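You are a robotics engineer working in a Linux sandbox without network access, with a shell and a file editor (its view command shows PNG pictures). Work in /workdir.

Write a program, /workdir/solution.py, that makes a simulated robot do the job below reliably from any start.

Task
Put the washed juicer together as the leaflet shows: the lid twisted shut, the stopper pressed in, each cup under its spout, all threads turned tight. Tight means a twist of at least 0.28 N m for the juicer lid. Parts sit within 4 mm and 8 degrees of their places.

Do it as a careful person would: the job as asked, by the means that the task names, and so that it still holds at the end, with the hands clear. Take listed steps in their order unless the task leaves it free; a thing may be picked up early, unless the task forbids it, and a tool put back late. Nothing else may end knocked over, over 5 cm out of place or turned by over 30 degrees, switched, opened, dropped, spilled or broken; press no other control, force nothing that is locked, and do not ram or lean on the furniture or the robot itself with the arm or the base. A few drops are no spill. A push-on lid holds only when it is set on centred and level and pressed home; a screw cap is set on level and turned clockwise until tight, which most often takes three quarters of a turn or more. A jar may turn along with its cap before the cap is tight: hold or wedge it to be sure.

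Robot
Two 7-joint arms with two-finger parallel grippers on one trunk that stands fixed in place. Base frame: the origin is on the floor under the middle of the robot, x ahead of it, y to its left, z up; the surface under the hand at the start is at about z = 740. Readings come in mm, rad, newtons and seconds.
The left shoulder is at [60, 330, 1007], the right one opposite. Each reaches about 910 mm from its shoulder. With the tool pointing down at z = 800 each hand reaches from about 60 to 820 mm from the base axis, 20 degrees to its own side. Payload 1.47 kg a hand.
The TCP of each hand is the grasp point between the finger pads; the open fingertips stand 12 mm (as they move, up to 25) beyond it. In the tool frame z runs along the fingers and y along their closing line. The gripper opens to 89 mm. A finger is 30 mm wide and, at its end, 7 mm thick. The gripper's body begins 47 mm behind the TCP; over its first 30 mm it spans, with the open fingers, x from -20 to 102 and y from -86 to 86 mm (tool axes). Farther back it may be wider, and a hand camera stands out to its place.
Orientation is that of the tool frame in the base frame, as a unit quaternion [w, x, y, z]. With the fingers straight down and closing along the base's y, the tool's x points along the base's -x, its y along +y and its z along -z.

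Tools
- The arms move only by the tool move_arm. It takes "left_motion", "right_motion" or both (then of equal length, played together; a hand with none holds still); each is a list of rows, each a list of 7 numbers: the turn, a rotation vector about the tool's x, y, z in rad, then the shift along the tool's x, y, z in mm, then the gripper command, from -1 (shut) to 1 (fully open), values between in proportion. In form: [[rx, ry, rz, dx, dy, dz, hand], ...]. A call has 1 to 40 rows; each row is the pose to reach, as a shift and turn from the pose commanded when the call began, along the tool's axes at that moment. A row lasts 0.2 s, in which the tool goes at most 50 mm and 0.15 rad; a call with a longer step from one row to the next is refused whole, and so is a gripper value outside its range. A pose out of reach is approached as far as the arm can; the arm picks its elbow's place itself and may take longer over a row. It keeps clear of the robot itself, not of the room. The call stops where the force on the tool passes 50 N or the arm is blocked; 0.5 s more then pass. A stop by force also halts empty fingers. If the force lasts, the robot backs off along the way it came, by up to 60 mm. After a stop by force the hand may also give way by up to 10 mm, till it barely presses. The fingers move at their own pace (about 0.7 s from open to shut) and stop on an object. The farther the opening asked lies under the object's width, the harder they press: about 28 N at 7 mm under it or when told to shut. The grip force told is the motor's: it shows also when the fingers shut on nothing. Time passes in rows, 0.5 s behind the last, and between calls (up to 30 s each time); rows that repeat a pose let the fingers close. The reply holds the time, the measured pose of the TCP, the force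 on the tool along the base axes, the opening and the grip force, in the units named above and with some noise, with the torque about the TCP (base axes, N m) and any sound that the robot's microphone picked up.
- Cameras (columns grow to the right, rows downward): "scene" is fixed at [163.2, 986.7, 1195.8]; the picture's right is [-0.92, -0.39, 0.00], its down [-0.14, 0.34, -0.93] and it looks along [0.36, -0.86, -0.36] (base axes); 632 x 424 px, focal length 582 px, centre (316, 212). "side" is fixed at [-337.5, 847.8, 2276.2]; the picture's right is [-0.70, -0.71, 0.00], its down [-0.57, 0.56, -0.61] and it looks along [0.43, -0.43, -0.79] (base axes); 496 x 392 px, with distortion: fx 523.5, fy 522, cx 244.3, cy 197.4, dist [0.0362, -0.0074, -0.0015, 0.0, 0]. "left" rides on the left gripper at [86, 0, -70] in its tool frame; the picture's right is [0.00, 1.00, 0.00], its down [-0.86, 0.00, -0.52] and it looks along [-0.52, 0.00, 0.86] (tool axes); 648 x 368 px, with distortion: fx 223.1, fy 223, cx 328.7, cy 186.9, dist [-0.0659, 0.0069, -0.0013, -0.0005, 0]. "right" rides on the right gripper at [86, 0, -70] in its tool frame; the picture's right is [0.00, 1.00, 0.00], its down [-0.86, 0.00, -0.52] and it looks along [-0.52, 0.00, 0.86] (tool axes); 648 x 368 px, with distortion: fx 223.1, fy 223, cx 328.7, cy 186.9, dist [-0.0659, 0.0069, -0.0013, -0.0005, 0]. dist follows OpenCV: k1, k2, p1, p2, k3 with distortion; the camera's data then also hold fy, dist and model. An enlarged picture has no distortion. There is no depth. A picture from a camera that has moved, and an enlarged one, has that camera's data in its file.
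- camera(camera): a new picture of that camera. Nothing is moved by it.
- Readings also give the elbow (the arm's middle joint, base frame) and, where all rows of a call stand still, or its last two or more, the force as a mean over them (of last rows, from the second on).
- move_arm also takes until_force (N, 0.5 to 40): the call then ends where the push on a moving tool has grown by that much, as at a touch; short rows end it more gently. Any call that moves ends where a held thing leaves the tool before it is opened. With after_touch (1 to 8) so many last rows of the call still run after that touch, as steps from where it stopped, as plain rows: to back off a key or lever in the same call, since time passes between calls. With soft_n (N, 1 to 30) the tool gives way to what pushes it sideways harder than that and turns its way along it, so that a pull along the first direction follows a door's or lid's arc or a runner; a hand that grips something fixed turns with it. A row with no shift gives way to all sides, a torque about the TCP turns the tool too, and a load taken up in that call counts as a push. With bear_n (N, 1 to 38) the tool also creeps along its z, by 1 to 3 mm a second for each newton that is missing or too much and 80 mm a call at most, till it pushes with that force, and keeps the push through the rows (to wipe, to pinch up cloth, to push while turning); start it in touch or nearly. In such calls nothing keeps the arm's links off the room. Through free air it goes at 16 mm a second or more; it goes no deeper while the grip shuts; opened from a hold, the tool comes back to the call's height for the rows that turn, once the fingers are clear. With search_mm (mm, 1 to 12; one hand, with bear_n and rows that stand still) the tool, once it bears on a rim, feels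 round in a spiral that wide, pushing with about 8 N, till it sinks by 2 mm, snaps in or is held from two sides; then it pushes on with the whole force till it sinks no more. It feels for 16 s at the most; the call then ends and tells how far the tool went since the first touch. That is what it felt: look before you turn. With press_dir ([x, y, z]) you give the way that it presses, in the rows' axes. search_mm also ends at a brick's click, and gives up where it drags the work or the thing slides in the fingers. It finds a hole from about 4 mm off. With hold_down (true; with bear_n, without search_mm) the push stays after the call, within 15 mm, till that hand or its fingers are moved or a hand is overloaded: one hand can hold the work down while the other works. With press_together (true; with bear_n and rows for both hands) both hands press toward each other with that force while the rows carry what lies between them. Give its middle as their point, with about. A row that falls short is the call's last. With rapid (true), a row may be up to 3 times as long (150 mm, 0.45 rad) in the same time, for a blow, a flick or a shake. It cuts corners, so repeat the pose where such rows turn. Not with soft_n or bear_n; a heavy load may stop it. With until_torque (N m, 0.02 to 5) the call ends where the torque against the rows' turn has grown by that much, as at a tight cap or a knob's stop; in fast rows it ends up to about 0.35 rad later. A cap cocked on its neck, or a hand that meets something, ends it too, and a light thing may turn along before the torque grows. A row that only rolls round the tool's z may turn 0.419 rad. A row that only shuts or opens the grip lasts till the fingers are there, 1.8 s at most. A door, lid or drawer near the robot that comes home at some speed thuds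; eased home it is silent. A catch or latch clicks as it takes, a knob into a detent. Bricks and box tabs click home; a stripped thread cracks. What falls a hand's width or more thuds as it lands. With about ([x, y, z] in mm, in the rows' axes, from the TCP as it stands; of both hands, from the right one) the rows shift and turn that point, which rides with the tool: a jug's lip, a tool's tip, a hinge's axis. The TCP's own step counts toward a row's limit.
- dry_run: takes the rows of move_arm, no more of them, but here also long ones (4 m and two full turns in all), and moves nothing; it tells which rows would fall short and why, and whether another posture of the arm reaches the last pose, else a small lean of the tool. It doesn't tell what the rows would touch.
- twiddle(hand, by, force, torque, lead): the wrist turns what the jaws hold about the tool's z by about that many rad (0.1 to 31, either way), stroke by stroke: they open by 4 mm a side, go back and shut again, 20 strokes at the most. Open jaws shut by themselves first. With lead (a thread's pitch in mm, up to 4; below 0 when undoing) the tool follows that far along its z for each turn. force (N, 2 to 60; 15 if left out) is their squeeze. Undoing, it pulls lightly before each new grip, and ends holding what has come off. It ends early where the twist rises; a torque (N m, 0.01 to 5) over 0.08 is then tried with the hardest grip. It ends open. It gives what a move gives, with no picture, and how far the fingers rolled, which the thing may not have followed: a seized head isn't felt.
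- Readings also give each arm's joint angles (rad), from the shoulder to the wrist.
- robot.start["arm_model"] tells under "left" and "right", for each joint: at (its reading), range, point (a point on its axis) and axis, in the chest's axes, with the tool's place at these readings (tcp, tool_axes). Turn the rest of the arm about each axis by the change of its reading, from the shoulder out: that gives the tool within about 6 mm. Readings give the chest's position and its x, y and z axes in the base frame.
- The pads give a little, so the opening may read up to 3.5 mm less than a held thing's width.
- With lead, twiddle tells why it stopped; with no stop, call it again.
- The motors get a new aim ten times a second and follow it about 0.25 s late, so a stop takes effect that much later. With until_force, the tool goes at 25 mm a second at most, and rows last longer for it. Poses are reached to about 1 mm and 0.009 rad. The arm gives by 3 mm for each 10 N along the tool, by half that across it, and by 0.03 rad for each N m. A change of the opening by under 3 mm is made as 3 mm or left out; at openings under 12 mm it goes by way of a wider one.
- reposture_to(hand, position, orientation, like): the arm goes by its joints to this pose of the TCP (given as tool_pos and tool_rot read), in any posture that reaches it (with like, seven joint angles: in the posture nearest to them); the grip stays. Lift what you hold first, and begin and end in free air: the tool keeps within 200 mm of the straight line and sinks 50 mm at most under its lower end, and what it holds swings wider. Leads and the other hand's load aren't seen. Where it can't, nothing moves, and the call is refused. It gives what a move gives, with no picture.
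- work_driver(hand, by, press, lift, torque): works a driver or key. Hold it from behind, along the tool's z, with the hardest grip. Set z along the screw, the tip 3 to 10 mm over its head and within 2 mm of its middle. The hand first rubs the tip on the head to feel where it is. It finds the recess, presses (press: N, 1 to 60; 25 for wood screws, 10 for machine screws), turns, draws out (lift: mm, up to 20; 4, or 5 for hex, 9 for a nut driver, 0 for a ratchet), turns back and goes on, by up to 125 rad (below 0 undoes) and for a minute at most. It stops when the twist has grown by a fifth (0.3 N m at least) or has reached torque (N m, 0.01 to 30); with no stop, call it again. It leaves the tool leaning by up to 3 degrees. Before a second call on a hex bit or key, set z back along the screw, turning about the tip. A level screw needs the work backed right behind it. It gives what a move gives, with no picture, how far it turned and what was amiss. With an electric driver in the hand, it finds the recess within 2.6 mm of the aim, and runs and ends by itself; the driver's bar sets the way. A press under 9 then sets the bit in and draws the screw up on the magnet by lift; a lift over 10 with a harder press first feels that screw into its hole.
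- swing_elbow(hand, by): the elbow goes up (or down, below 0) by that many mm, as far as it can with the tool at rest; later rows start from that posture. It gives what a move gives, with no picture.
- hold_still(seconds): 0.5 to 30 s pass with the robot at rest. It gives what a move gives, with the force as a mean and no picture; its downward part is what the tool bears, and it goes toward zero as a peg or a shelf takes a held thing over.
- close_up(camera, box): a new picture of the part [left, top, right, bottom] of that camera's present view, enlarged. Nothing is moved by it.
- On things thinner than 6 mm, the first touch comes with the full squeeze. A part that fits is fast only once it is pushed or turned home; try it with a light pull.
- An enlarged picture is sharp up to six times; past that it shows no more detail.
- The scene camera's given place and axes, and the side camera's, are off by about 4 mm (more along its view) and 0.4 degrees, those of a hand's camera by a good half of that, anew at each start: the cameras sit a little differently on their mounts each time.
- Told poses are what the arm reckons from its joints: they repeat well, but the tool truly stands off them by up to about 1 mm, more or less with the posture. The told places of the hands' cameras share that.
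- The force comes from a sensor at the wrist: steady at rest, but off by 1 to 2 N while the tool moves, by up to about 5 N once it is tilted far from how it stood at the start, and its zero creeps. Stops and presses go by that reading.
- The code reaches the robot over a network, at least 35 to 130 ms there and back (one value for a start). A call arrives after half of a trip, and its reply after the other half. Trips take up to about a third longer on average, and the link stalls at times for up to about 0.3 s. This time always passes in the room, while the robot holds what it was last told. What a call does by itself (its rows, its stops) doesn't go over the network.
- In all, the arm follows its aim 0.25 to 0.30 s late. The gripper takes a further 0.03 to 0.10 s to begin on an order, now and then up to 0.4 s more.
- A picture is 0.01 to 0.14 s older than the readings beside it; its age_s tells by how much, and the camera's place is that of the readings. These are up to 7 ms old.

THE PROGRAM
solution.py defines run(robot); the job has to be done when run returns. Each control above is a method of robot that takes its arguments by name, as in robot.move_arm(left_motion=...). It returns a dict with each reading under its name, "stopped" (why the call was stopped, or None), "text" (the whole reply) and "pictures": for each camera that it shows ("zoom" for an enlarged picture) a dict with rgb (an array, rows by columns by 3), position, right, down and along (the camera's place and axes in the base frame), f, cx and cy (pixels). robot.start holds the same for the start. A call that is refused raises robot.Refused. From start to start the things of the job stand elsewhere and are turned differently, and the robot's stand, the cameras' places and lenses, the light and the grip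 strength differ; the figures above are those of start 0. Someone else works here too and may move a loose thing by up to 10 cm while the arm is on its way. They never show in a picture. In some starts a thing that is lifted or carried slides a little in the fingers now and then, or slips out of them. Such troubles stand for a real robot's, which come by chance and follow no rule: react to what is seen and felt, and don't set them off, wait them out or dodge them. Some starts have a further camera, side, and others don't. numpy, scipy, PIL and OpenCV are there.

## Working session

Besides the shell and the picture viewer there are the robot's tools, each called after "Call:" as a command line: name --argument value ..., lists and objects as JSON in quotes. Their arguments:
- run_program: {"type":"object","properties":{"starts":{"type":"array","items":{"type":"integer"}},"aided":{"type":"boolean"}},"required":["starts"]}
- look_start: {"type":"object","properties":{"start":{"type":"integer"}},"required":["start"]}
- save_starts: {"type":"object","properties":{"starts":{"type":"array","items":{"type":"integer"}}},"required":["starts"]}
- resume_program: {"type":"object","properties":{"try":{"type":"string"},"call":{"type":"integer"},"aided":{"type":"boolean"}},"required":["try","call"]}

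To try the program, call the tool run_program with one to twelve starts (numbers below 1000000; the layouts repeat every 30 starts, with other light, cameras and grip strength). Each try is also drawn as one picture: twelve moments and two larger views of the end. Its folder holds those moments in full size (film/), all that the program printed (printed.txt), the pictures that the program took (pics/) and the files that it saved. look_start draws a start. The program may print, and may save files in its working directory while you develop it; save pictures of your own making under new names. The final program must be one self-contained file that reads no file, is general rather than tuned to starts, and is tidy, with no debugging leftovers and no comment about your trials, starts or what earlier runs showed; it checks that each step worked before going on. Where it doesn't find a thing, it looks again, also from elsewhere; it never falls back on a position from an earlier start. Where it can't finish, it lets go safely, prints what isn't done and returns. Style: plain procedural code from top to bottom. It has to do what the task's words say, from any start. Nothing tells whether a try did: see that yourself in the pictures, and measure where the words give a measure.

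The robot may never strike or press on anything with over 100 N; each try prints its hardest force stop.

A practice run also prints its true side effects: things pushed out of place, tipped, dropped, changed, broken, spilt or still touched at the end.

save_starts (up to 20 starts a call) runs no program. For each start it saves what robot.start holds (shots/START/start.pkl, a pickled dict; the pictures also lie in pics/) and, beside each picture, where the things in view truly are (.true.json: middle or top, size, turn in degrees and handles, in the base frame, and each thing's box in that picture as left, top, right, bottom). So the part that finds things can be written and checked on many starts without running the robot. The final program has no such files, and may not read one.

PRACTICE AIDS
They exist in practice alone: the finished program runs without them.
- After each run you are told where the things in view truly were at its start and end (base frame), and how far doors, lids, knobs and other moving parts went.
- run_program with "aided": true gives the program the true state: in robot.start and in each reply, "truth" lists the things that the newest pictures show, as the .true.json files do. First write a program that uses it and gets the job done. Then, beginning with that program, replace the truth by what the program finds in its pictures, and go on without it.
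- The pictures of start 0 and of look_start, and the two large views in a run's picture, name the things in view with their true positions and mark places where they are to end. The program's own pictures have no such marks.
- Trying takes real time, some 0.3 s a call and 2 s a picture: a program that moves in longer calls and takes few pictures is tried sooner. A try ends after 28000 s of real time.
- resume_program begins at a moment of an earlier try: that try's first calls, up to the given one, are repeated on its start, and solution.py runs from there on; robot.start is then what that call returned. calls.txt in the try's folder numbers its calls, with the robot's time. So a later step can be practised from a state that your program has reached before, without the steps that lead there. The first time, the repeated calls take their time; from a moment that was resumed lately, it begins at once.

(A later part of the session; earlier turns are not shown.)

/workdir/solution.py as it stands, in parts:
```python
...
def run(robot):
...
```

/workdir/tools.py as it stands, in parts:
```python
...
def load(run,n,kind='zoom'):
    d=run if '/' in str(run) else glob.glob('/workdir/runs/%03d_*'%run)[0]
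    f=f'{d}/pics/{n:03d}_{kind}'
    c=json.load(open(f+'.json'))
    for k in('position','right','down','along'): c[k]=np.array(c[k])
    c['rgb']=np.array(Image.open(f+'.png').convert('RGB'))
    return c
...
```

View /workdir/m.png

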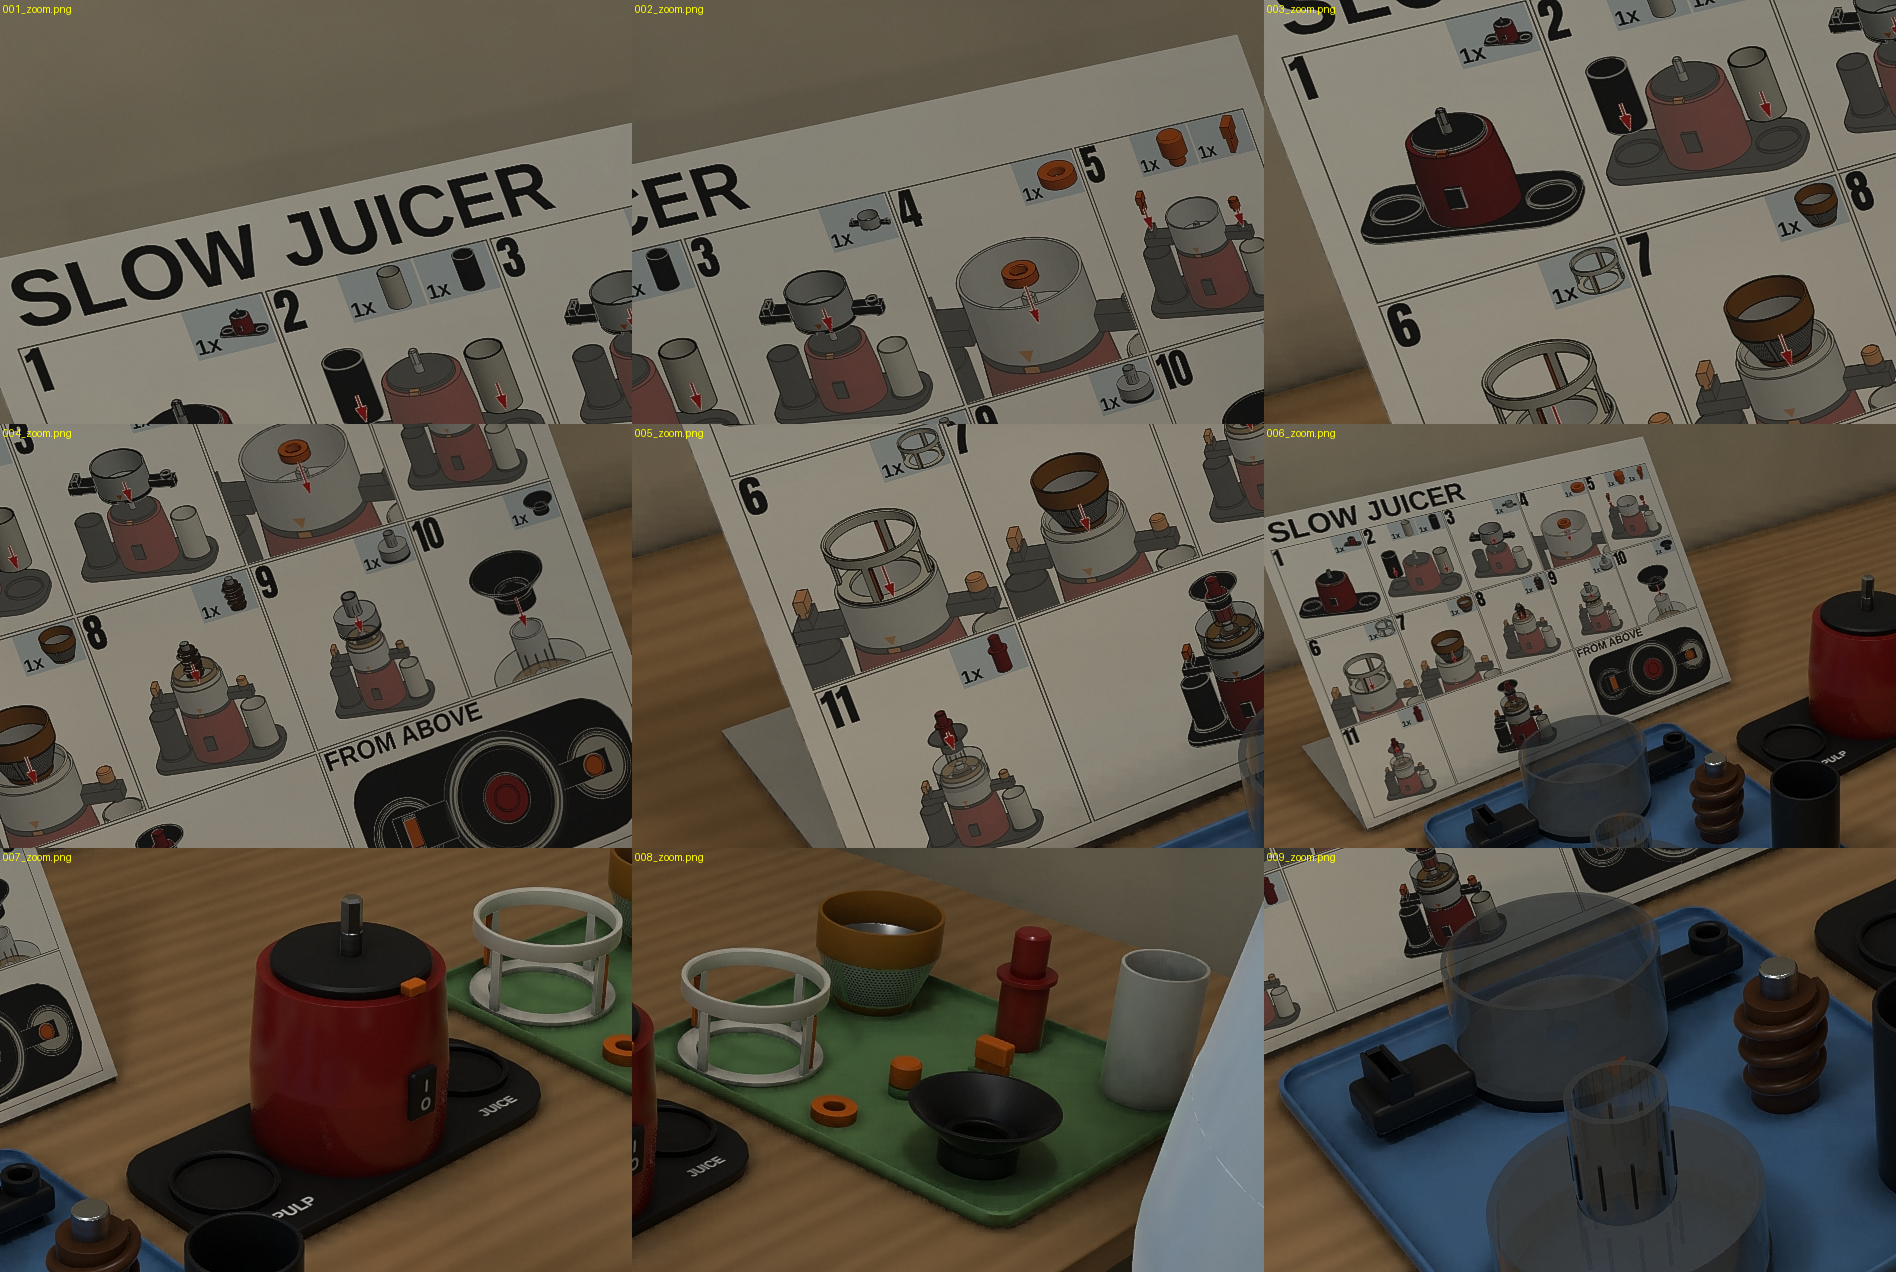

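```bash
cd /workdir; python3 - <<'E'
import pickle,numpy as np,json
from scipy.spatial.transform import Rotation as Rot
np.set_printoptions(precision=2,suppress=True,linewidth=200)
for s in range(0,30,2):
    st=pickle.load(open(f'shots/{s}/start.pkl','rb'))
    out=[]
    for h in('left','right'):
        q=st[h+'_tool_rot'];R=Rot.from_quat([*q[1:],q[0]]).as_matrix();p=np.array(st[h+'_tool_pos']);c=st['pictures'][h]
        out+= [np.round(p),R.T@(np.array(c['position'])-p),R.T@c['along'],round(c['f']),c['rgb'].shape[:2]]
    print(s,*out,st['chest position'])
print({k:v for k,v in c.items() if k!='rgb'})
print(json.load(open('runs/005_start0/pics/006_zoom.json')));print(json.load(open('runs/005_start0/pics/007_zoom.json')))
print(st['arm_model']['left']); print([k for k in st])
E
python3 kin.py | head -50
```

```text
0 [ 419.  199. 1048.] [ 85.8   -0.73 -70.7 ] [-0.52  0.    0.86] 223 (368, 648) [ 342. -190. 1129.] [ 85.5    0.77 -70.2 ] [-0.52  0.    0.86] 223 (368, 648) [0.1, 0.1, 1006.9]
2 [ 430.  168. 1032.] [ 86.24   0.17 -70.63] [-0.52  0.    0.86] 223 (368, 648) [ 405. -225. 1085.] [ 85.2    0.47 -70.3 ] [-0.52  0.    0.86] 223 (368, 648) [-0.1, 0.1, 1007.1]
4 [ 437.  153. 1062.] [ 85.8  -0.7 -70.8] [-0.52  0.    0.86] 223 (368, 648) [ 399. -235. 1046.] [ 86.04   0.47 -70.03] [-0.52 -0.    0.86] 223 (368, 648) [-0.0, 0.1, 1007.0]
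6 [ 370.  129. 1085.] [ 85.    0.3 -70.9] [-0.52  0.    0.86] 223 (368, 648) [ 436. -154. 1069.] [ 86.24  -0.64 -70.13] [-0.52  0.    0.86] 223 (368, 648) [-0.1, 0.2, 1007.0]
8 [ 360.  155. 1121.] [ 85.56  -0.63 -70.67] [-0.52 -0.    0.86] 223 (368, 648) [ 402. -230. 1106.] [ 85.8   0.6 -70.3] [-0.52 -0.    0.86] 223 (368, 648) [-0.1, -0.1, 1007.0]
10 [ 354.  165. 1124.] [ 85.16  -0.71 -70.77] [-0.52  0.    0.86] 223 (368, 648) [ 364. -145. 1104.] [ 86.26   0.44 -70.27] [-0.52 -0.    0.86] 223 (368, 648) [0.2, 0.0, 1006.9]
12 [ 391.   26. 1086.] [ 86.2   0.  -70.4] [-0.52  0.    0.86] 223 (368, 648) [ 402. -400. 1053.] [ 85.2   -0.13 -69.9 ] [-0.52  0.    0.86] 223 (368, 648) [0.2, -0.0, 1007.1]
14 [ 452.   97. 1043.] [ 86.     0.27 -70.7 ] [-0.52  0.    0.86] 223 (368, 648) [ 382. -262. 1074.] [ 85.4   -0.33 -70.2 ] [-0.52  0.    0.85] 223 (368, 648) [-0.2, -0.1, 1007.2]
16 [ 433.  164. 1030.] [ 86.2   -0.03 -70.5 ] [-0.52 -0.    0.86] 223 (368, 648) [ 407. -221. 1071.] [ 85.36   0.8  -70.27] [-0.52  0.    0.86] 223 (368, 648) [0.1, 0.1, 1007.0]
18 [ 446.  121. 1029.] [ 86.4   0.7 -70.9] [-0.52  0.    0.86] 223 (368, 648) [ 337. -200. 1134.] [ 84.84  -0.31 -70.03] [-0.52  0.    0.86] 223 (368, 648) [-0.0, 0.0, 1007.0]
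20 [ 420.  194. 1059.] [ 84.9    0.54 -70.7 ] [-0.52  0.    0.86] 223 (368, 648) [ 434. -160. 1069.] [ 86.06  -0.8  -69.97] [-0.52  0.    0.86] 223 (368, 648) [-0.1, 0.0, 1007.0]
22 [ 353.  169. 1113.] [ 85.8   -0.43 -70.7 ] [-0.52 -0.    0.86] 223 (368, 648) [ 434. -160. 1042.] [ 85.5    0.49 -70.2 ] [-0.52  0.    0.86] 223 (368, 648) [0.1, -0.1, 1007.1]
24 [ 390.   34. 1060.] [ 84.6  -0.1 -70.9] [-0.52 -0.    0.86] 223 (368, 648) [ 360. -292. 1134.] [ 86.5  -0.3 -70.1] [-0.52 -0.    0.86] 223 (368, 648) [0.1, -0.2, 1007.0]
26 [ 368.  132. 1096.] [ 85.4   -0.44 -70.5 ] [-0.52  0.    0.86] 223 (368, 648) [ 345. -185. 1136.] [ 86.2    0.59 -70.  ] [-0.52  0.    0.86] 223 (368, 648) [0.1, -0.0, 1006.9]
28 [ 344.  187. 1116.] [ 85.16  -0.3  -70.87] [-0.52  0.    0.86] 223 (368, 648) [ 378. -102. 1090.] [ 86.34  -0.24 -70.33] [-0.52  0.    0.85] 223 (368, 648) [-0.0, -0.1, 1006.9]
{'position': array([ 291.7, -102.5, 1160.8]), 'right': array([-0.,  1., -0.]), 'down': array([0.86, 0.  , 0.52]), 'along': array([ 0.52, -0.  , -0.86]), 'f': 223.1, 'cx': 328.7, 'cy': 186.9, 'fy': 223.0, 'dist': array([-0.07,  0.01, -0.  , -0.  ,  0.  ]), 'model': 'radial', 'age_s': 0.038}
{'position': [547.3, 416.1, 1048.0], 'right': [0.1731, -0.9849, -0.0], 'down': [-0.9848, -0.1731, 0.0178], 'along': [-0.0175, -0.0031, -0.9998], 'f': 1484.8, 'cx': -166.8, 'cy': 100.3, 'age_s': 0.034}
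{'position': [547.3, 416.1, 1048.0], 'right': [0.1732, -0.9848, -0.0003], 'down': [-0.9848, -0.1732, 0.0175], 'along': [-0.0172, -0.0027, -0.9998], 'f': 1484.8, 'cx': 826.4, 'cy': 276.1, 'age_s': 0.044}
{'at': [1.19764, -0.62535, -0.48485, 2.08881, -0.27786, 1.61914, -2.36248], 'range': [[-3.05433, 3.05433], [-2.02458, 2.05949], [-3.05433, 3.05433], [-0.05236, 3.15905], [-3.05433, 3.05433], [-1.65806, 3.10669], [-3.05433, 3.05433]], 'point': [[60.0, 330.0, 0.0], [60.0, 330.0, 0.0], [-2.5, 489.7, 237.6], [34.0, 463.6, 264.7], [289.5, 240.5, 355.8], [289.5, 240.5, 355.8], [343.6, 187.1, 258.9]], 'axis': [[0.0, 0.0, -1.0], [0.9312, 0.3646, 0.0], [0.2134, -0.545, -0.8108], [0.6861, 0.6745, -0.2728], [-0.71, 0.7026, -0.0485], [0.7033, 0.7109, 0.0012], [-0.001, -0.0007, 1.0]], 'slides': [False, False, False, False, False, False, False], 'tcp': [343.7, 187.2, 109.1], 'tool_axes': [[-1.0, 0.001, -0.001], [0.001, 1.0, 0.0007], [0.001, 0.0007, -1.0]]}
['stopped', 'text', 'time', 'left_tool_pos', 'left_tool_rot', 'left_force', 'left_ft_torque', 'left_opening', 'left_grasp_force', 'left_joint angles', 'left_elbow', 'right_tool_pos', 'right_tool_rot', 'right_force', 'right_ft_torque', 'right_opening', 'right_grasp_force', 'right_joint angles', 'right_elbow', 'chest position', 'chest axes', 'pictures', 'arm_model']
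left [ -41.1   330.07 1889.46] 
 [[-1. -0. -0.]
 [ 0. -1. -0.]
 [-0. -0.  1.]] 
 [[  60.    330.   1007.  ]
 [  60.    330.   1007.  ]
 [  59.96  329.99 1300.01]
 [ 112.44  329.99 1300.04]
 [  34.87  329.96 1642.62]
 [  34.87  329.96 1642.62]
 [ -41.09  330.   1739.66]] 
 [[ 0.  0. -1.]
 [-0.  1.  0.]
 [ 0.  0. -1.]
 [-0.  1.  0.]
 [ 0.  0. -1.]
 [-0.  1.  0.]
 [ 0.  0. -1.]]
right [ -41.23 -329.85 1889.26] 
 [[-1.  0. -0.]
 [-0. -1.  0.]
 [-0.  0.  1.]] 
 [[  60.   -330.   1007.  ]
 [  60.   -330.   1007.  ]
 [  59.93 -329.99 1300.02]
 [ 112.43 -329.96 1299.98]
 [  34.87 -329.95 1642.47]
 [  34.87 -329.95 1642.47]
 [ -41.23 -329.94 1739.46]] 
 [[ 0.  0.  1.]
 [-0.  1.  0.]
 [-0.  0.  1.]
 [ 0.  1.  0.]
 [-0.  0.  1.]
 [ 0.  1. -0.]
 [-0.  0.  1.]]
right (641, 169) 766 41 [14, 18, 20, 24, 30, 34, 40]
right (646, 104) 729 37 [6, 10, 12, 16, 22, 28, 34]
right (657, 61) 714 33 [2, 6, 10, 14, 18, 24, 30]
right (599, 127) 707 40 [2, 4, 8, 12, 18, 22, 30]
right (549, 118) 663 42 [0, 0, 0, 4, 8, 14, 22]
right (506, 110) 627 45 [0, 0, 0, 0, 2, 8, 14]
right (546, -30) 571 32 [0, 0, 0, 0, 0, 0, 6]
left (656, 5) 679 -29 [0, 0, 2, 6, 12, 18, 24]
left (546, -33) 607 -37 [0, 0, 0, 0, 0, 4, 12]
left (641, 169) 603 -15 [0, 0, 0, 0, 0, 4, 10]
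left (506, 110) 497 -26 [0, 0, 0, 0, 0, 0, 0]
```

```bash
cd /workdir; python3 - <<'E'
from PIL import Image
W,H=324,184
im=Image.new('RGB',(W*6,H*10))
for s in range(30):
    for k,h in enumerate(('left','right')):
        i=Image.open(f'shots/{s}/pics/000_{h}.png').convert('RGB').resize((W,H))
        im.paste(i,(((s%3)*2+k)*W,(s//3)*H))
im.save('m.png')
E
```

```text
(no output)
```

View /workdir/m.png

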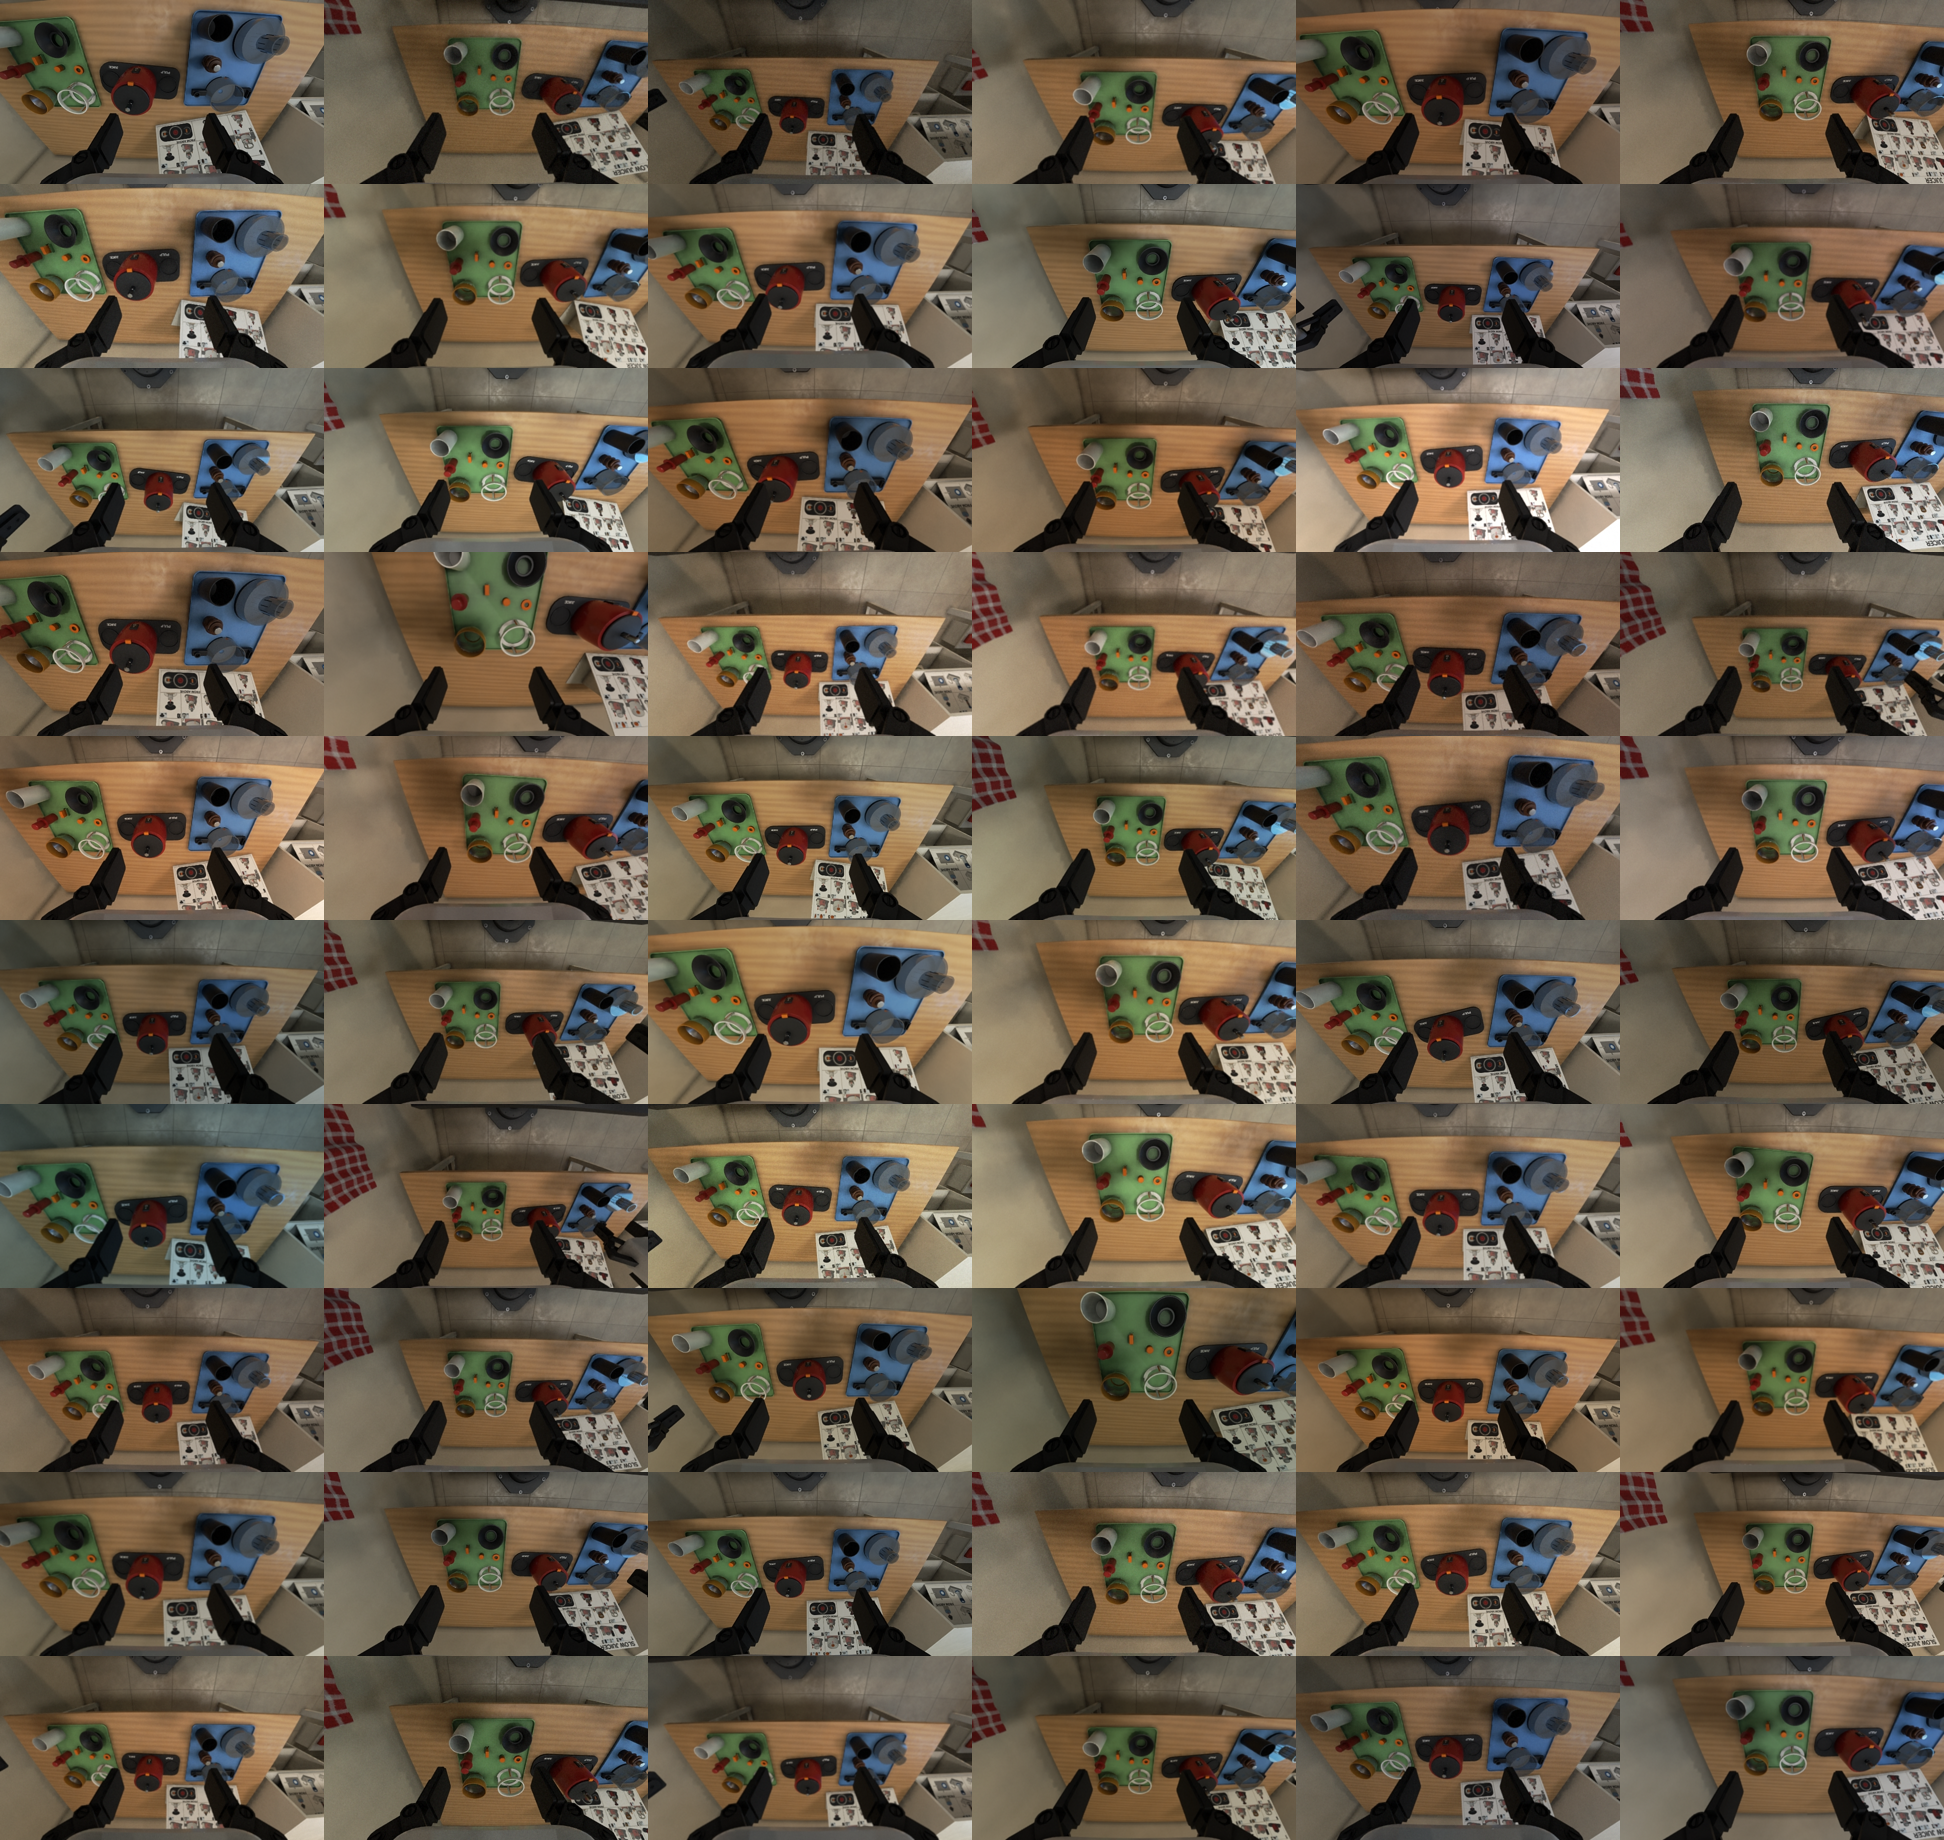

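```bash
mkdir -p /workdir/src && cd /workdir && cat > src/a_base.py <<'E'
"""Put a slow juicer together in the order of its leaflet.

Lengths are in mm and angles in degrees unless a name says otherwise. A pose is
a 4 x 4 matrix. A part's frame lies in the middle of its foot with z up; the
motor's x points away from its switch and its y towards the pulp side.
"""
import itertools

import cv2
import numpy as np
from scipy.optimize import least_squares
from scipy.spatial.transform import Rotation

HANDS = ("left", "right")
OTHER = {"left": "right", "right": "left"}
SIDE = {"left": 1, "right": -1}
UP = np.array([0.0, 0.0, 1.0])
FULL_OPENING = 89.0
TRAY_FLOOR = 4.0
CAMERA_PLACE = np.array([86.0, 0.0, -70.0])
CAMERA_AXES = np.array([[0.0, 1.0, 0.0], [-0.855, 0.0, -0.518], [-0.518, 0.0, 0.855]]).T
REST_JOINTS = [0.0, -0.4, 0.0, 2.1, 0.0, 1.4, 0.0]

# What is known at the moment: filled by run() and kept up to date by every step.
world = {}


class Setback(Exception):
    """A step did not work out; the message says how."""


# ---------------------------------------------------------------- geometry

def unit(vector):
    return vector / np.linalg.norm(vector, axis=-1, keepdims=True)


def wrap(angle):
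    return (angle + 180.0) % 360.0 - 180.0


def rotation(vector):
    return Rotation.from_rotvec(vector, degrees=True).as_matrix()


def frame(place=(0, 0, 0), axes=np.eye(3)):
    pose = np.eye(4)
    pose[:3, :3], pose[:3, 3] = axes, place
    return pose


def upright(place=(0, 0, 0), yaw=0.0):
    cos, sin = np.cos(np.radians(yaw)), np.sin(np.radians(yaw))
    return frame(place, [[cos, -sin, 0], [sin, cos, 0], [0, 0, 1]])


def shifted(pose, shift):
    return frame(pose[:3, 3] + shift, pose[:3, :3])


def at_height(pose, z):
    return shifted(pose, UP * (z - pose[2, 3]))


def carried(pose, points):
    return np.asarray(points) @ pose[:3, :3].T + pose[:3, 3]


def inverse(pose):
    return np.linalg.inv(pose)


def bearing(vector):
    return np.degrees(np.arctan2(vector[1], vector[0]))


def yaw_of(pose):
    return bearing(pose[:3, 0])


def lean_of(pose):
    return np.degrees(np.arccos(min(1.0, abs(pose[2, 2]))))


def apart(first, second):
    return np.linalg.norm(first[:3, 3] - second[:3, 3])


def pointing(heading, tilt):
    """Tool axes: fingers down but tilted towards the heading, where the camera is."""
    return rotation(UP * heading) @ rotation([0, -tilt, 0]) @ np.diag([1.0, -1.0, -1.0])


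E
cat > src/b_parts.py <<'E'
# ---------------------------------------------------------------- the parts

def ring(radius, z, x=0.0, y=0.0):
    """Points of a level circle, each with its tangent."""
    angles = np.linspace(0, 2 * np.pi, int(np.clip(radius * 2.5, 28, 100)), endpoint=False)
    cos, sin = np.cos(angles), np.sin(angles)
    return np.c_[x + radius * cos, y + radius * sin, z + 0 * cos, -sin, cos, 0 * cos]


def tube(inner, outer, bottom, top, x=0.0, y=0.0):
    return (x, y, inner, outer, bottom, top)


CUP_BODY = [tube(27, 29, 0, 100)]
PARTS = {
    "motor": dict(
        body=[tube(0, 61, 10, 105), tube(0, 57, 105, 125), tube(0, 49, 125, 131), tube(0, 6, 131, 170)]),
    "black cup": dict(body=CUP_BODY, seat=(0, 105, 10), entry=14,
                      grip=dict(width=58, low=62, gap=14)),
    "white cup": dict(body=CUP_BODY, seat=(0, -105, 10), entry=14,
                      grip=dict(width=58, low=62, gap=14)),
    "bowl": dict(
        body=[tube(55, 58, 0, 66), tube(0, 17, 10, 24, y=72), tube(0, 17, 10, 24, y=-72),
              tube(0, 15, 10, 36, y=100), tube(0, 12, 10, 36, y=-100)],
        seat=(0, 0, 125), entry=170, symmetry=360,
        grip=dict(wall=56.5, width=4, low=42, gap=16, tilts=(0,), headings=(-30, -15, 0, 15, 30))),
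    "seal": dict(body=[tube(7.5, 16, 0, 9)], seat=(0, 0, 137), entry=170,
                 grip=dict(width=32, low=1, gap=12)),
    "stopper": dict(body=[tube(0, 7, 0, 9), tube(0, 11, 9, 26)], seat=(0, -100, 152), entry=161, held_down=True,
                    grip=dict(width=22, low=12, gap=12)),
    "gate": dict(body=[tube(0, 6, 20, 36, x=x) for x in (-7, 0, 7)], seat=(0, 100, 149), entry=161,
                 symmetry=180, held_down=True,
                 grip=dict(width=12, across=26, low=22, gap=12, headings=(0, 90, 180, 270))),
    "cage": dict(body=[tube(50, 54, 55, 65), tube(43, 54, 0, 3)], seat=(0, 0, 137), entry=191, symmetry=180,
                 grip=dict(wall=52, width=5, low=55.5, gap=14,
                           headings=(30, 45, 60, 120, 135, 150, 210, 225, 240, 300, 315, 330))),
    "strainer": dict(body=[tube(45, 48, 46, 76), tube(29, 40, 0, 46)], seat=(0, 0, 137), entry=202,
                     grip=dict(wall=46.5, width=4, low=66.5, gap=14)),
    "auger": dict(body=[tube(0, 24, 8, 62), tube(0, 19, 0, 66), tube(0, 10, 66, 81)], seat=(0, 0, 146), entry=170,
                  symmetry=360, grip=dict(width=20, low=67.5, gap=14)),
    "lid": dict(body=[tube(0, 61.5, 0, 53), tube(18.5, 22, 53, 108)], seat=(0, 0, 181), entry=191,
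                grip=dict(width=44, low=58, gap=14)),
    "hopper": dict(body=[tube(18.5, 26.5, 0, 21), tube(28, 37, 21, 31), tube(38, 48, 31, 42)],
                   seat=(0, 0, 273), entry=289,
                   grip=dict(funnel=(48, 41), width=4, gap=16, tilts=(45,))),
    "pusher": dict(body=[tube(0, 17, 0, 56), tube(0, 22, 56, 60), tube(0, 13, 60, 92)], seat=(0, 0, 238), entry=295,
                   grip=dict(width=26, low=65, gap=12)),
}
ORDER = list(PARTS)[1:]


def height_of(name):
    return max(piece[5] for piece in PARTS[name]["body"])


def radius_of(name):
    return max(np.hypot(piece[0], piece[1]) + piece[3] for piece in PARTS[name]["body"])


def seat_of(name):
    return world["poses"]["motor"] @ frame(PARTS[name]["seat"])


def pose_of(name):
    """Where a part is; fitted parts ride on the motor."""
    if name in world["fitted"]:
        return world["poses"]["motor"] @ world["fitted"][name]
    return world["poses"][name]


def columns(without=()):
    """The things around as rows of x, y, inner radius, outer radius and top."""
    rows = []
    for name in set(world["poses"]) - set(without):
        for x, y, inner, outer, _, top in PARTS[name]["body"]:
            place = carried(pose_of(name), (x, y, top))
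            rows.append((place[0], place[1], inner, outer, place[2]))
    return np.array(rows).reshape(-1, 5)


E
cat > src/c_plan.py <<'E'
# ---------------------------------------------------------------- reach, room and grips

def shoulder(hand):
    return np.array([60.0, 330.0 * SIDE[hand], 1007.0])


def azimuth(hand, place):
    return bearing(place[:2] - shoulder(hand)[:2])


def fingertip(opening):
    """How far the fingertips stand beyond the TCP."""
    return np.sqrt(55.0 ** 2 - (opening / 2 - 9) ** 2) - 30.0


def gripper_points(opening):
    """Points on the outside of the gripper and the wrist, in the tool frame."""
    tip, half, knuckle = fingertip(opening), opening / 2, 56 + 0.36 * opening
    slices = [(tip, half, half + 7), (tip - 9, half, half + 8), (tip - 18, half, half + 14),
              (tip - 30, half, half + 14), (tip - 45, half, half + 24), (-45, half, knuckle), (-65, half, knuckle)]
    points = [(x, side * y, z) for z, near, far in slices for y in np.linspace(near, far, 4)
              for x in (-15, 0, 15) for side in (-1, 1)]
    for xs, y, zs in (((-25, 0, 30), 52, (-47, -80)), ((-58,), 40, (-80, -120)), ((60, 85, 110), 25, (-60, -95)),
                      ((-60, 0, 60), 55, (-160, -250))):
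        points += list(itertools.product(xs, np.linspace(-y, y, 5), zs))
    return np.array(points)


def room(points, things):
    """The least gap between these points and the things."""
    away = np.hypot(points[:, :1] - things[:, 0], points[:, 1:2] - things[:, 1])
    beside = np.maximum(np.where(things[:, 2] > 0, things[:, 2] - away, -np.inf), away - things[:, 3])
    return np.maximum(beside, points[:, 2:] - things[:, 4]).min(initial=np.inf)


def strain(hand, pose):
    """How awkward a tool pose is for the arm with its elbow up; infinite if out of reach."""
    along = pose[:3, 2]
    flange = pose[:3, 3] - 247 * along - shoulder(hand)
    forearm = unit(flange)
    for _ in range(3):
        wrist = flange - 76 * unit(forearm - along * (forearm @ along))
        stretch = np.linalg.norm(wrist)
        cosine = (stretch ** 2 + 351.0 ** 2 - 298.0 ** 2) / (2 * 351.0 * stretch)
        dip = np.arccos(np.clip(cosine, -1, 1)) + 0.22
        forearm = unit(wrist) * np.cos(dip) - unit(UP - wrist * wrist[2] / stretch ** 2) * np.sin(dip)
    bend = np.degrees(np.arccos(forearm @ along))
    roll = abs(wrap(yaw_of(pose) - azimuth(hand, pose[:3, 3])))
    overbent = (along - forearm * (forearm @ along)) @ unit(np.cross(np.cross(forearm, UP), forearm))
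    if not 230 < stretch < 640 or not 15 < bend < 130 or roll > 135 or overbent > 0.15:
        return np.inf
    return ((max(0, stretch - 605) / 30) ** 2 + (max(0, 320 - stretch) / 60) ** 2
            + (max(0, 35 - bend) / 12) ** 2 + (roll / 90) ** 4 + (roll / 120) ** 2)


def grasp_in_part(name, tilt, side):
    """The tool's pose in the part's frame for a grip with heading 0."""
    grip = PARTS[name]["grip"]
    axes = pointing(0, tilt)
    tip = fingertip(grip["width"])
    cos, sin = np.cos(np.radians(tilt)), np.sin(np.radians(tilt))
    if "funnel" in grip:
        radius, z = grip["funnel"]
        axes = axes @ rotation(UP * 90 * side)
        return frame(np.array([-radius, 0, z]) + axes[:, 2] * (20 - tip), axes)
    if "wall" in grip:
        low = grip["low"] - 14 * sin
        corner = (-15 * cos + (height_of(name) - low) * sin / cos / 2, side * grip["wall"], low)
    else:
        corner = (-max(15 * cos - 25 * sin, 4), 0, grip["low"])
    return frame(corner - axes @ (-15, 0, tip), axes)


def passing_height(name, place):
    """The height at which a part's foot passes over all that stands around a place."""
    things = columns(without=[name])
    near = np.hypot(*(things[:, :2] - place[:2]).T) < things[:, 3] + radius_of(name) + 25
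    return things[near, 4].max(initial=world["table"]) + 10


def rim_point(name):
    """Where the free hand holds the bowl down while this part goes into its spout."""
    return carried(pose_of("bowl"), (0, -56.5 * np.sign(PARTS[name]["seat"][1]), height_of("bowl")))


def end_cost(hand, name, pose, grasp, opening, things, wanted):
    """The cost of holding a part at this pose and straight above it."""
    tool_pose = pose @ grasp
    cost = strain(hand, tool_pose)
    if cost < np.inf:
        cost += strain(hand, at_height(pose, passing_height(name, pose[:3, 3])) @ grasp)
    if cost < np.inf:
        gap = room(carried(tool_pose, gripper_points(opening)), things)
        cost += np.inf if gap < wanted - 8 else (max(0, wanted - gap) / 3) ** 2
    return cost


def plan_grip(name, hands=HANDS):
    """The best hand, its grasp in the part's frame, the part's width there and its turn on the seat."""
    part, grip = PARTS[name], PARTS[name]["grip"]
    source, seat = world["poses"][name], seat_of(name)
    if "symmetry" not in part:
        source = upright(source[:3, 3], 0)
    things = at_seat = columns(without=[name])
    if part.get("held_down"):
        at_seat = np.vstack([things, [*rim_point(name)[:2], 0, 70, np.inf]])
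    if "wall" in grip:
        at_seat = things[:0]
    headings = grip.get("headings", range(0, 360, 15))
    turns = range(0, 360, part.get("symmetry", 15))
    sides = (1, -1) if "wall" in grip or "funnel" in grip else (1,)
    best = (np.inf, None)
    for hand, tilt, side in itertools.product(hands, grip.get("tilts", range(0, 51, 5)), sides):
        base = tilt / 6.0 + (tilt / 20.0) ** 2
        if part.get("held_down") and SIDE[hand] * part["seat"][1] < 0 or base > best[0]:
            continue
        level = grasp_in_part(name, tilt, side)
        setting = {}
        for heading in headings:
            crosswise = "across" in grip and heading % 180 == 90
            width = grip["across"] if crosswise else grip["width"]
            grasp = upright(yaw=heading) @ level
            taking = base + 3 * crosswise + end_cost(hand, name, source, grasp, width + grip["gap"], things, 12)
            for turn in turns if taking < best[0] else ():
                key = (heading + turn) % 360
                if key not in setting:
                    setting[key] = end_cost(hand, name, seat, upright(yaw=key) @ level, width + 8, at_seat, 8)
                if taking + setting[key] < best[0]:
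                    in_part = inverse(world["poses"][name]) @ source @ grasp
                    best = (taking + setting[key], dict(hand=hand, grasp=in_part, width=width, cost=taking + setting[key],
                                                        turn=turn + yaw_of(world["poses"][name]) - yaw_of(source)))
    return best[1]


E
cat > build.sh <<'E'
cd /workdir; cat src/*.py > core.py
E
cat > truthlib.py <<'E'
import json,glob,numpy as np
NAMES={'juicer motor':'motor','black pulp cup':'black cup','white juice cup':'white cup','juicing bowl':'bowl','orange shaft seal':'seal','white wiper cage':'cage','juicer strainer':'strainer','brown auger':'auger','black hopper':'hopper','red pusher':'pusher','orange pulp gate':'gate','juicer lid':'lid','orange juice stopper':'stopper'}
def poses(things):
    import core as C
    return {NAMES[t['name']]:C.upright([*t['centre'][:2],t['foot_top_z'][0]],t['yaw']+90) for t in things if t['name'] in NAMES}
def layout(s):
    T={}
    for f in glob.glob(f'/workdir/shots/{s}/pics/*.true.json'):
        for t in json.load(open(f))['things']: T[t['name']]=t
    return poses(T.values())
E
sh build.sh; cat > tplan.py <<'E'
import core as C, numpy as np, time, sys
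from truthlib import *
for s in range(30):
    P=layout(s)
    if len(P)<13: print(s,'missing',set(C.PARTS)-set(P))
    C.world.update(poses=P,fitted={},table=740.)
    out=[];t=time.time()
    for n in C.ORDER:
        if n not in P: P[n]=C.seat_of(n); C.world['fitted'][n]=C.frame(C.PARTS[n]['seat']); continue
        g=C.plan_grip(n)
        if g is None: out.append(n[:4]+' NONE')
        else:
            a=P[n]@g['grasp']; b=C.seat_of(n)@C.upright(yaw=g['turn'])@g['grasp']
            out.append('%s %s%d %d>%d c%.0f'%(n[:3],g['hand'][0].upper(),round(C.lean_of(a)),C.yaw_of(a),C.yaw_of(b),g['cost']))
        C.world['fitted'][n]=C.frame(C.PARTS[n]['seat'])
    print(s,'|'.join(out),'%.0fs'%(time.time()-t))
E
python3 tplan.py
```

```text
0 bla R10 75>54 c2|whi L0 -59>-65 c0|bow L0 0>-6 c0|sea L0 -30>-21 c0|sto R0 29>39 c3|gat L10 0>-6 c4|cag L0 -30>-36 c0|str R0 0>23 c0|aug L0 -14>-20 c0|lid L0 29>-21 c1|hop L45 -59>-35 c13|pus L15 -59>-20 c6 2s
1 bla L0 -14>-63 c0|whi R0 -14>57 c0|bow L0 0>-3 c0|sea R5 14>27 c1|sto R5 0>26 c2|gat L40 -90>-93 c18|cag R0 -30>-33 c2|str R5 0>72 c2|aug L10 -30>-33 c2|lid L10 45>-33 c3|hop R45 14>56 c13|pus R25 -59>27 c9 2s
2 bla L0 0>-57 c2|whi L5 -59>-57 c1|bow L0 0>2 c0|sea L0 -30>-28 c0|sto R0 14>31 c2|gat L10 0>2 c4|cag R0 59>62 c1|str R0 0>2 c1|aug L0 -14>-12 c0|lid L0 29>-27 c0|hop L45 -59>-28 c13|pus L20 -59>-27 c7 2s
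3 bla R5 59>63 c1|whi R0 0>63 c2|bow L0 -12>-12 c0|sea R0 0>32 c1|sto R0 14>33 c3|gat L15 0>3 c5|cag R0 29>32 c0|str R0 0>32 c0|aug L0 -11>-11 c0|lid L0 15>-26 c0|hop R45 29>48 c13|pus R15 -59>33 c7 2s
4 bla L0 -14>-57 c1|whi R0 0>63 c0|bow L0 -14>-11 c0|sea R0 0>32 c0|sto R0 14>33 c2|gat L20 0>3 c7|cag R0 59>63 c1|str R0 0>78 c1|aug L0 -14>-11 c0|lid L0 14>-27 c0|hop L45 -59>-41 c13|pus R20 -59>33 c8 1s
5 bla L0 0>-62 c1|whi R0 0>57 c1|bow L0 -1>-1 c0|sea L0 0>-16 c1|sto R5 14>27 c2|gat L20 0>-2 c6|cag R15 59>57 c4|str R15 0>57 c4|aug L0 -17>-17 c1|lid L0 14>-17 c1|hop L45 -59>-46 c13|pus L30 -45>-17 c11 2s
6 bla L0 0>-69 c1|whi R0 0>50 c0|bow L0 0>-9 c0|sea L5 14>-24 c2|sto R5 14>35 c2|gat L20 0>-8 c6|cag R15 29>20 c3|str R15 0>66 c4|aug L0 0>-9 c1|lid L0 14>-24 c1|hop L45 -59>-39 c13|pus R30 -45>35 c11 2s
7 bla L0 -14>-54 c0|whi R0 -14>65 c0|bow L0 -1>5 c0|sea R5 14>35 c1|sto R5 0>20 c2|gat L40 -90>-85 c18|cag R0 -30>-25 c1|str R5 0>65 c1|aug L10 -31>-25 c2|lid L5 0>-25 c2|hop R45 0>5 c13|pus R20 -59>35 c8 2s
8 bla L0 0>-54 c2|whi L5 -59>-54 c1|bow L0 -16>-9 c0|sea L0 -30>-25 c0|sto R0 14>35 c2|gat L10 0>4 c4|cag R0 59>64 c0|str R0 0>5 c0|aug L0 -15>-9 c0|lid L0 29>-24 c0|hop L45 -59>-25 c13|pus L20 -59>-25 c7 2s
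9 bla R0 59>57 c0|whi R0 -14>58 c2|bow L0 -14>-17 c0|sea R0 0>43 c0|sto R0 14>27 c3|gat L25 -90>-92 c10|cag R0 29>27 c0|str R0 0>43 c0|aug L0 -14>-16 c0|lid L0 14>-32 c0|hop R45 29>43 c13|pus R10 29>43 c7 1s
10 bla L0 0>-63 c1|whi R0 0>56 c0|bow L0 1>-3 c0|sea L5 14>-18 c2|sto R5 14>27 c2|gat L20 0>-3 c6|cag R10 59>57 c3|str R15 0>57 c3|aug L0 -12>-18 c0|lid L0 15>-18 c0|hop L45 -59>-33 c13|pus R30 -45>41 c10 2s
11 bla L0 0>-62 c1|whi R0 0>57 c0|bow L0 0>-2 c0|sea L5 14>-17 c2|sto R5 14>27 c2|gat L20 0>-2 c6|cag R15 29>27 c3|str R15 0>57 c4|aug L0 -14>-16 c1|lid L0 14>-17 c1|hop L45 -59>-31 c13|pus R30 -45>42 c11 3s
12 bla R0 59>61 c0|whi R0 -14>61 c1|bow L0 -29>-28 c0|sea R0 0>31 c0|sto R0 0>16 c3|gat L35 -93>-89 c14|cag R0 27>31 c0|str R0 -14>31 c0|aug L0 -30>-29 c0|lid L0 0>-44 c1|hop R45 0>31 c13|pus R10 -59>31 c7 2s
13 bla L0 -14>-59 c0|whi R0 -14>61 c0|bow L0 -14>-13 c0|sea R0 0>30 c0|sto R0 0>16 c2|gat L30 -90>-89 c13|cag R0 45>45 c0|str R0 0>61 c0|aug L5 -30>-29 c1|lid L5 0>-29 c1|hop R45 14>45 c13|pus R15 -59>31 c7 1s
14 bla R5 59>65 c2|whi R0 0>64 c2|bow L0 -14>-9 c0|sea L0 -30>-25 c0|sto R0 14>35 c3|gat L15 0>5 c5|cag R0 45>50 c0|str R0 0>64 c0|aug L0 -14>-9 c0|lid L0 14>-25 c0|hop L45 -59>-39 c13|pus R15 -59>35 c7 1s
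15 bla L0 0>-58 c0|whi R0 0>62 c0|bow L0 -13>-12 c0|sea L0 -30>-28 c0|sto R0 14>31 c2|gat L20 0>2 c7|cag R0 59>62 c1|str R0 0>-12 c1|aug L0 -13>-12 c0|lid L0 14>-28 c0|hop L45 -59>-43 c13|pus R20 -59>32 c8 1s
16 bla L0 0>-55 c2|whi L5 -59>-55 c1|bow L0 -14>-10 c0|sea R0 0>34 c0|sto R0 14>34 c2|gat L10 0>4 c4|cag R0 59>64 c0|str R0 0>4 c0|aug L0 -14>-10 c0|lid L0 29>-26 c0|hop L45 -59>-25 c13|pus L20 -59>-25 c7 2s
17 bla L0 0>-44 c0|whi R5 0>75 c2|bow L0 -14>0 c0|sea L10 -30>-29 c2|sto R5 14>31 c3|gat L35 0>16 c12|cag R10 45>61 c3|str R10 0>1 c3|aug L5 -30>-14 c2|lid L5 14>-29 c2|hop L45 -59>-44 c13|pus R25 -59>31 c10 2s
18 bla L0 0>-55 c0|whi R0 0>64 c0|bow L0 -14>-9 c0|sea L10 -30>-25 c2|sto R5 14>20 c2|gat L25 -90>-85 c13|cag R10 45>49 c2|str R10 0>65 c3|aug L5 -14>-9 c1|lid L5 14>-25 c1|hop L45 -59>-39 c13|pus R25 -59>35 c10 2s
19 bla L0 0>-64 c2|whi L5 -59>-64 c1|bow L0 0>-4 c0|sea L0 -14>-18 c1|sto R0 14>41 c2|gat L10 0>-4 c4|cag R0 29>26 c0|str R0 0>10 c0|aug L0 -14>-18 c0|lid L0 29>-19 c0|hop L45 -59>-34 c13|pus L20 -59>-18 c7 2s
20 bla L0 0>-59 c1|whi R0 0>59 c0|bow L0 0>0 c0|sea L0 -45>-15 c0|sto R0 14>29 c2|gat L15 -5>0 c4|cag R10 55>59 c2|str R10 0>74 c3|aug L0 -14>-14 c0|lid L0 14>-15 c0|hop L45 -59>-29 c13|pus L25 -59>-14 c9 2s
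21 bla L0 0>-58 c0|whi R0 0>61 c0|bow L0 -1>1 c0|sea L0 -30>-29 c0|sto R0 14>31 c2|gat L15 -1>1 c4|cag R10 28>31 c2|str R10 0>16 c2|aug L0 -15>-13 c0|lid L0 14>-29 c0|hop L45 -59>-28 c13|pus L25 -59>-28 c9 1s
22 bla R20 75>79 c5|whi L0 -59>-55 c0|bow L0 0>4 c0|sea L0 -30>-26 c0|sto R0 29>49 c3|gat L10 0>4 c4|cag L0 -30>-26 c0|str R0 0>4 c0|aug L0 0>4 c0|lid L0 29>-26 c0|hop L45 -59>-25 c13|pus L10 -59>-26 c6 1s
23 bla L0 0>-58 c0|whi R0 0>61 c0|bow L0 -16>-13 c0|sea R0 0>30 c1|sto R0 14>31 c2|gat L20 0>1 c7|cag R0 59>61 c1|str R0 0>76 c0|aug L0 -15>-13 c0|lid L0 14>-29 c0|hop L45 -59>-43 c13|pus R20 -59>31 c8 1s
24 bla R0 59>57 c0|whi R0 -14>58 c1|bow L0 -14>-17 c0|sea R0 0>27 c0|sto R0 0>27 c3|gat L30 -90>-92 c14|cag R0 29>27 c0|str R0 -14>28 c0|aug L0 -30>-32 c0|lid L0 0>-32 c1|hop R45 0>28 c13|pus R10 -59>28 c7 2s
25 bla L0 -14>-54 c0|whi R0 -14>66 c0|bow L0 -14>-9 c0|sea R0 0>35 c0|sto R0 0>20 c2|gat L30 -90>-84 c13|cag R0 29>35 c0|str R0 0>50 c0|aug L0 -30>-24 c0|lid L0 14>-24 c0|hop R45 0>21 c13|pus R15 -59>36 c7 2s
26 bla L0 0>-50 c2|whi L5 -59>-51 c1|bow L0 -16>-5 c0|sea L0 -30>-21 c0|sto R0 14>39 c2|gat L10 0>9 c4|cag R0 59>69 c0|str R0 0>9 c0|aug L0 -15>-5 c0|lid L0 29>-20 c0|hop L45 -59>-36 c13|pus L20 -59>-21 c7 2s
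27 bla L0 -14>-63 c0|whi R0 -14>57 c0|bow L0 14>11 c0|sea R5 14>27 c1|sto R5 0>26 c2|gat L40 -90>-93 c18|cag R0 -30>-33 c1|str R5 0>72 c2|aug L10 -30>-33 c3|lid L10 45>-33 c3|hop R45 14>56 c13|pus R20 -59>27 c9 2s
28 bla L0 0>-53 c0|whi L5 -59>-54 c2|bow L0 -14>-9 c0|sea L0 -30>-9 c0|sto R10 -14>35 c3|gat L15 0>6 c4|cag L15 -59>-54 c3|str R25 44>20 c6|aug L0 0>6 c0|lid L0 29>-9 c0|hop L45 -45>-24 c13|pus L25 -45>-9 c8 2s
29 bla R5 60>62 c1|whi R0 0>62 c2|bow L0 -13>-13 c0|sea R0 0>31 c0|sto R0 14>31 c3|gat L15 0>2 c5|cag R0 29>31 c0|str R0 0>46 c0|aug L0 -12>-12 c0|lid L0 15>-27 c1|hop L45 -59>-28 c13|pus R15 -59>32 c7 2s
```

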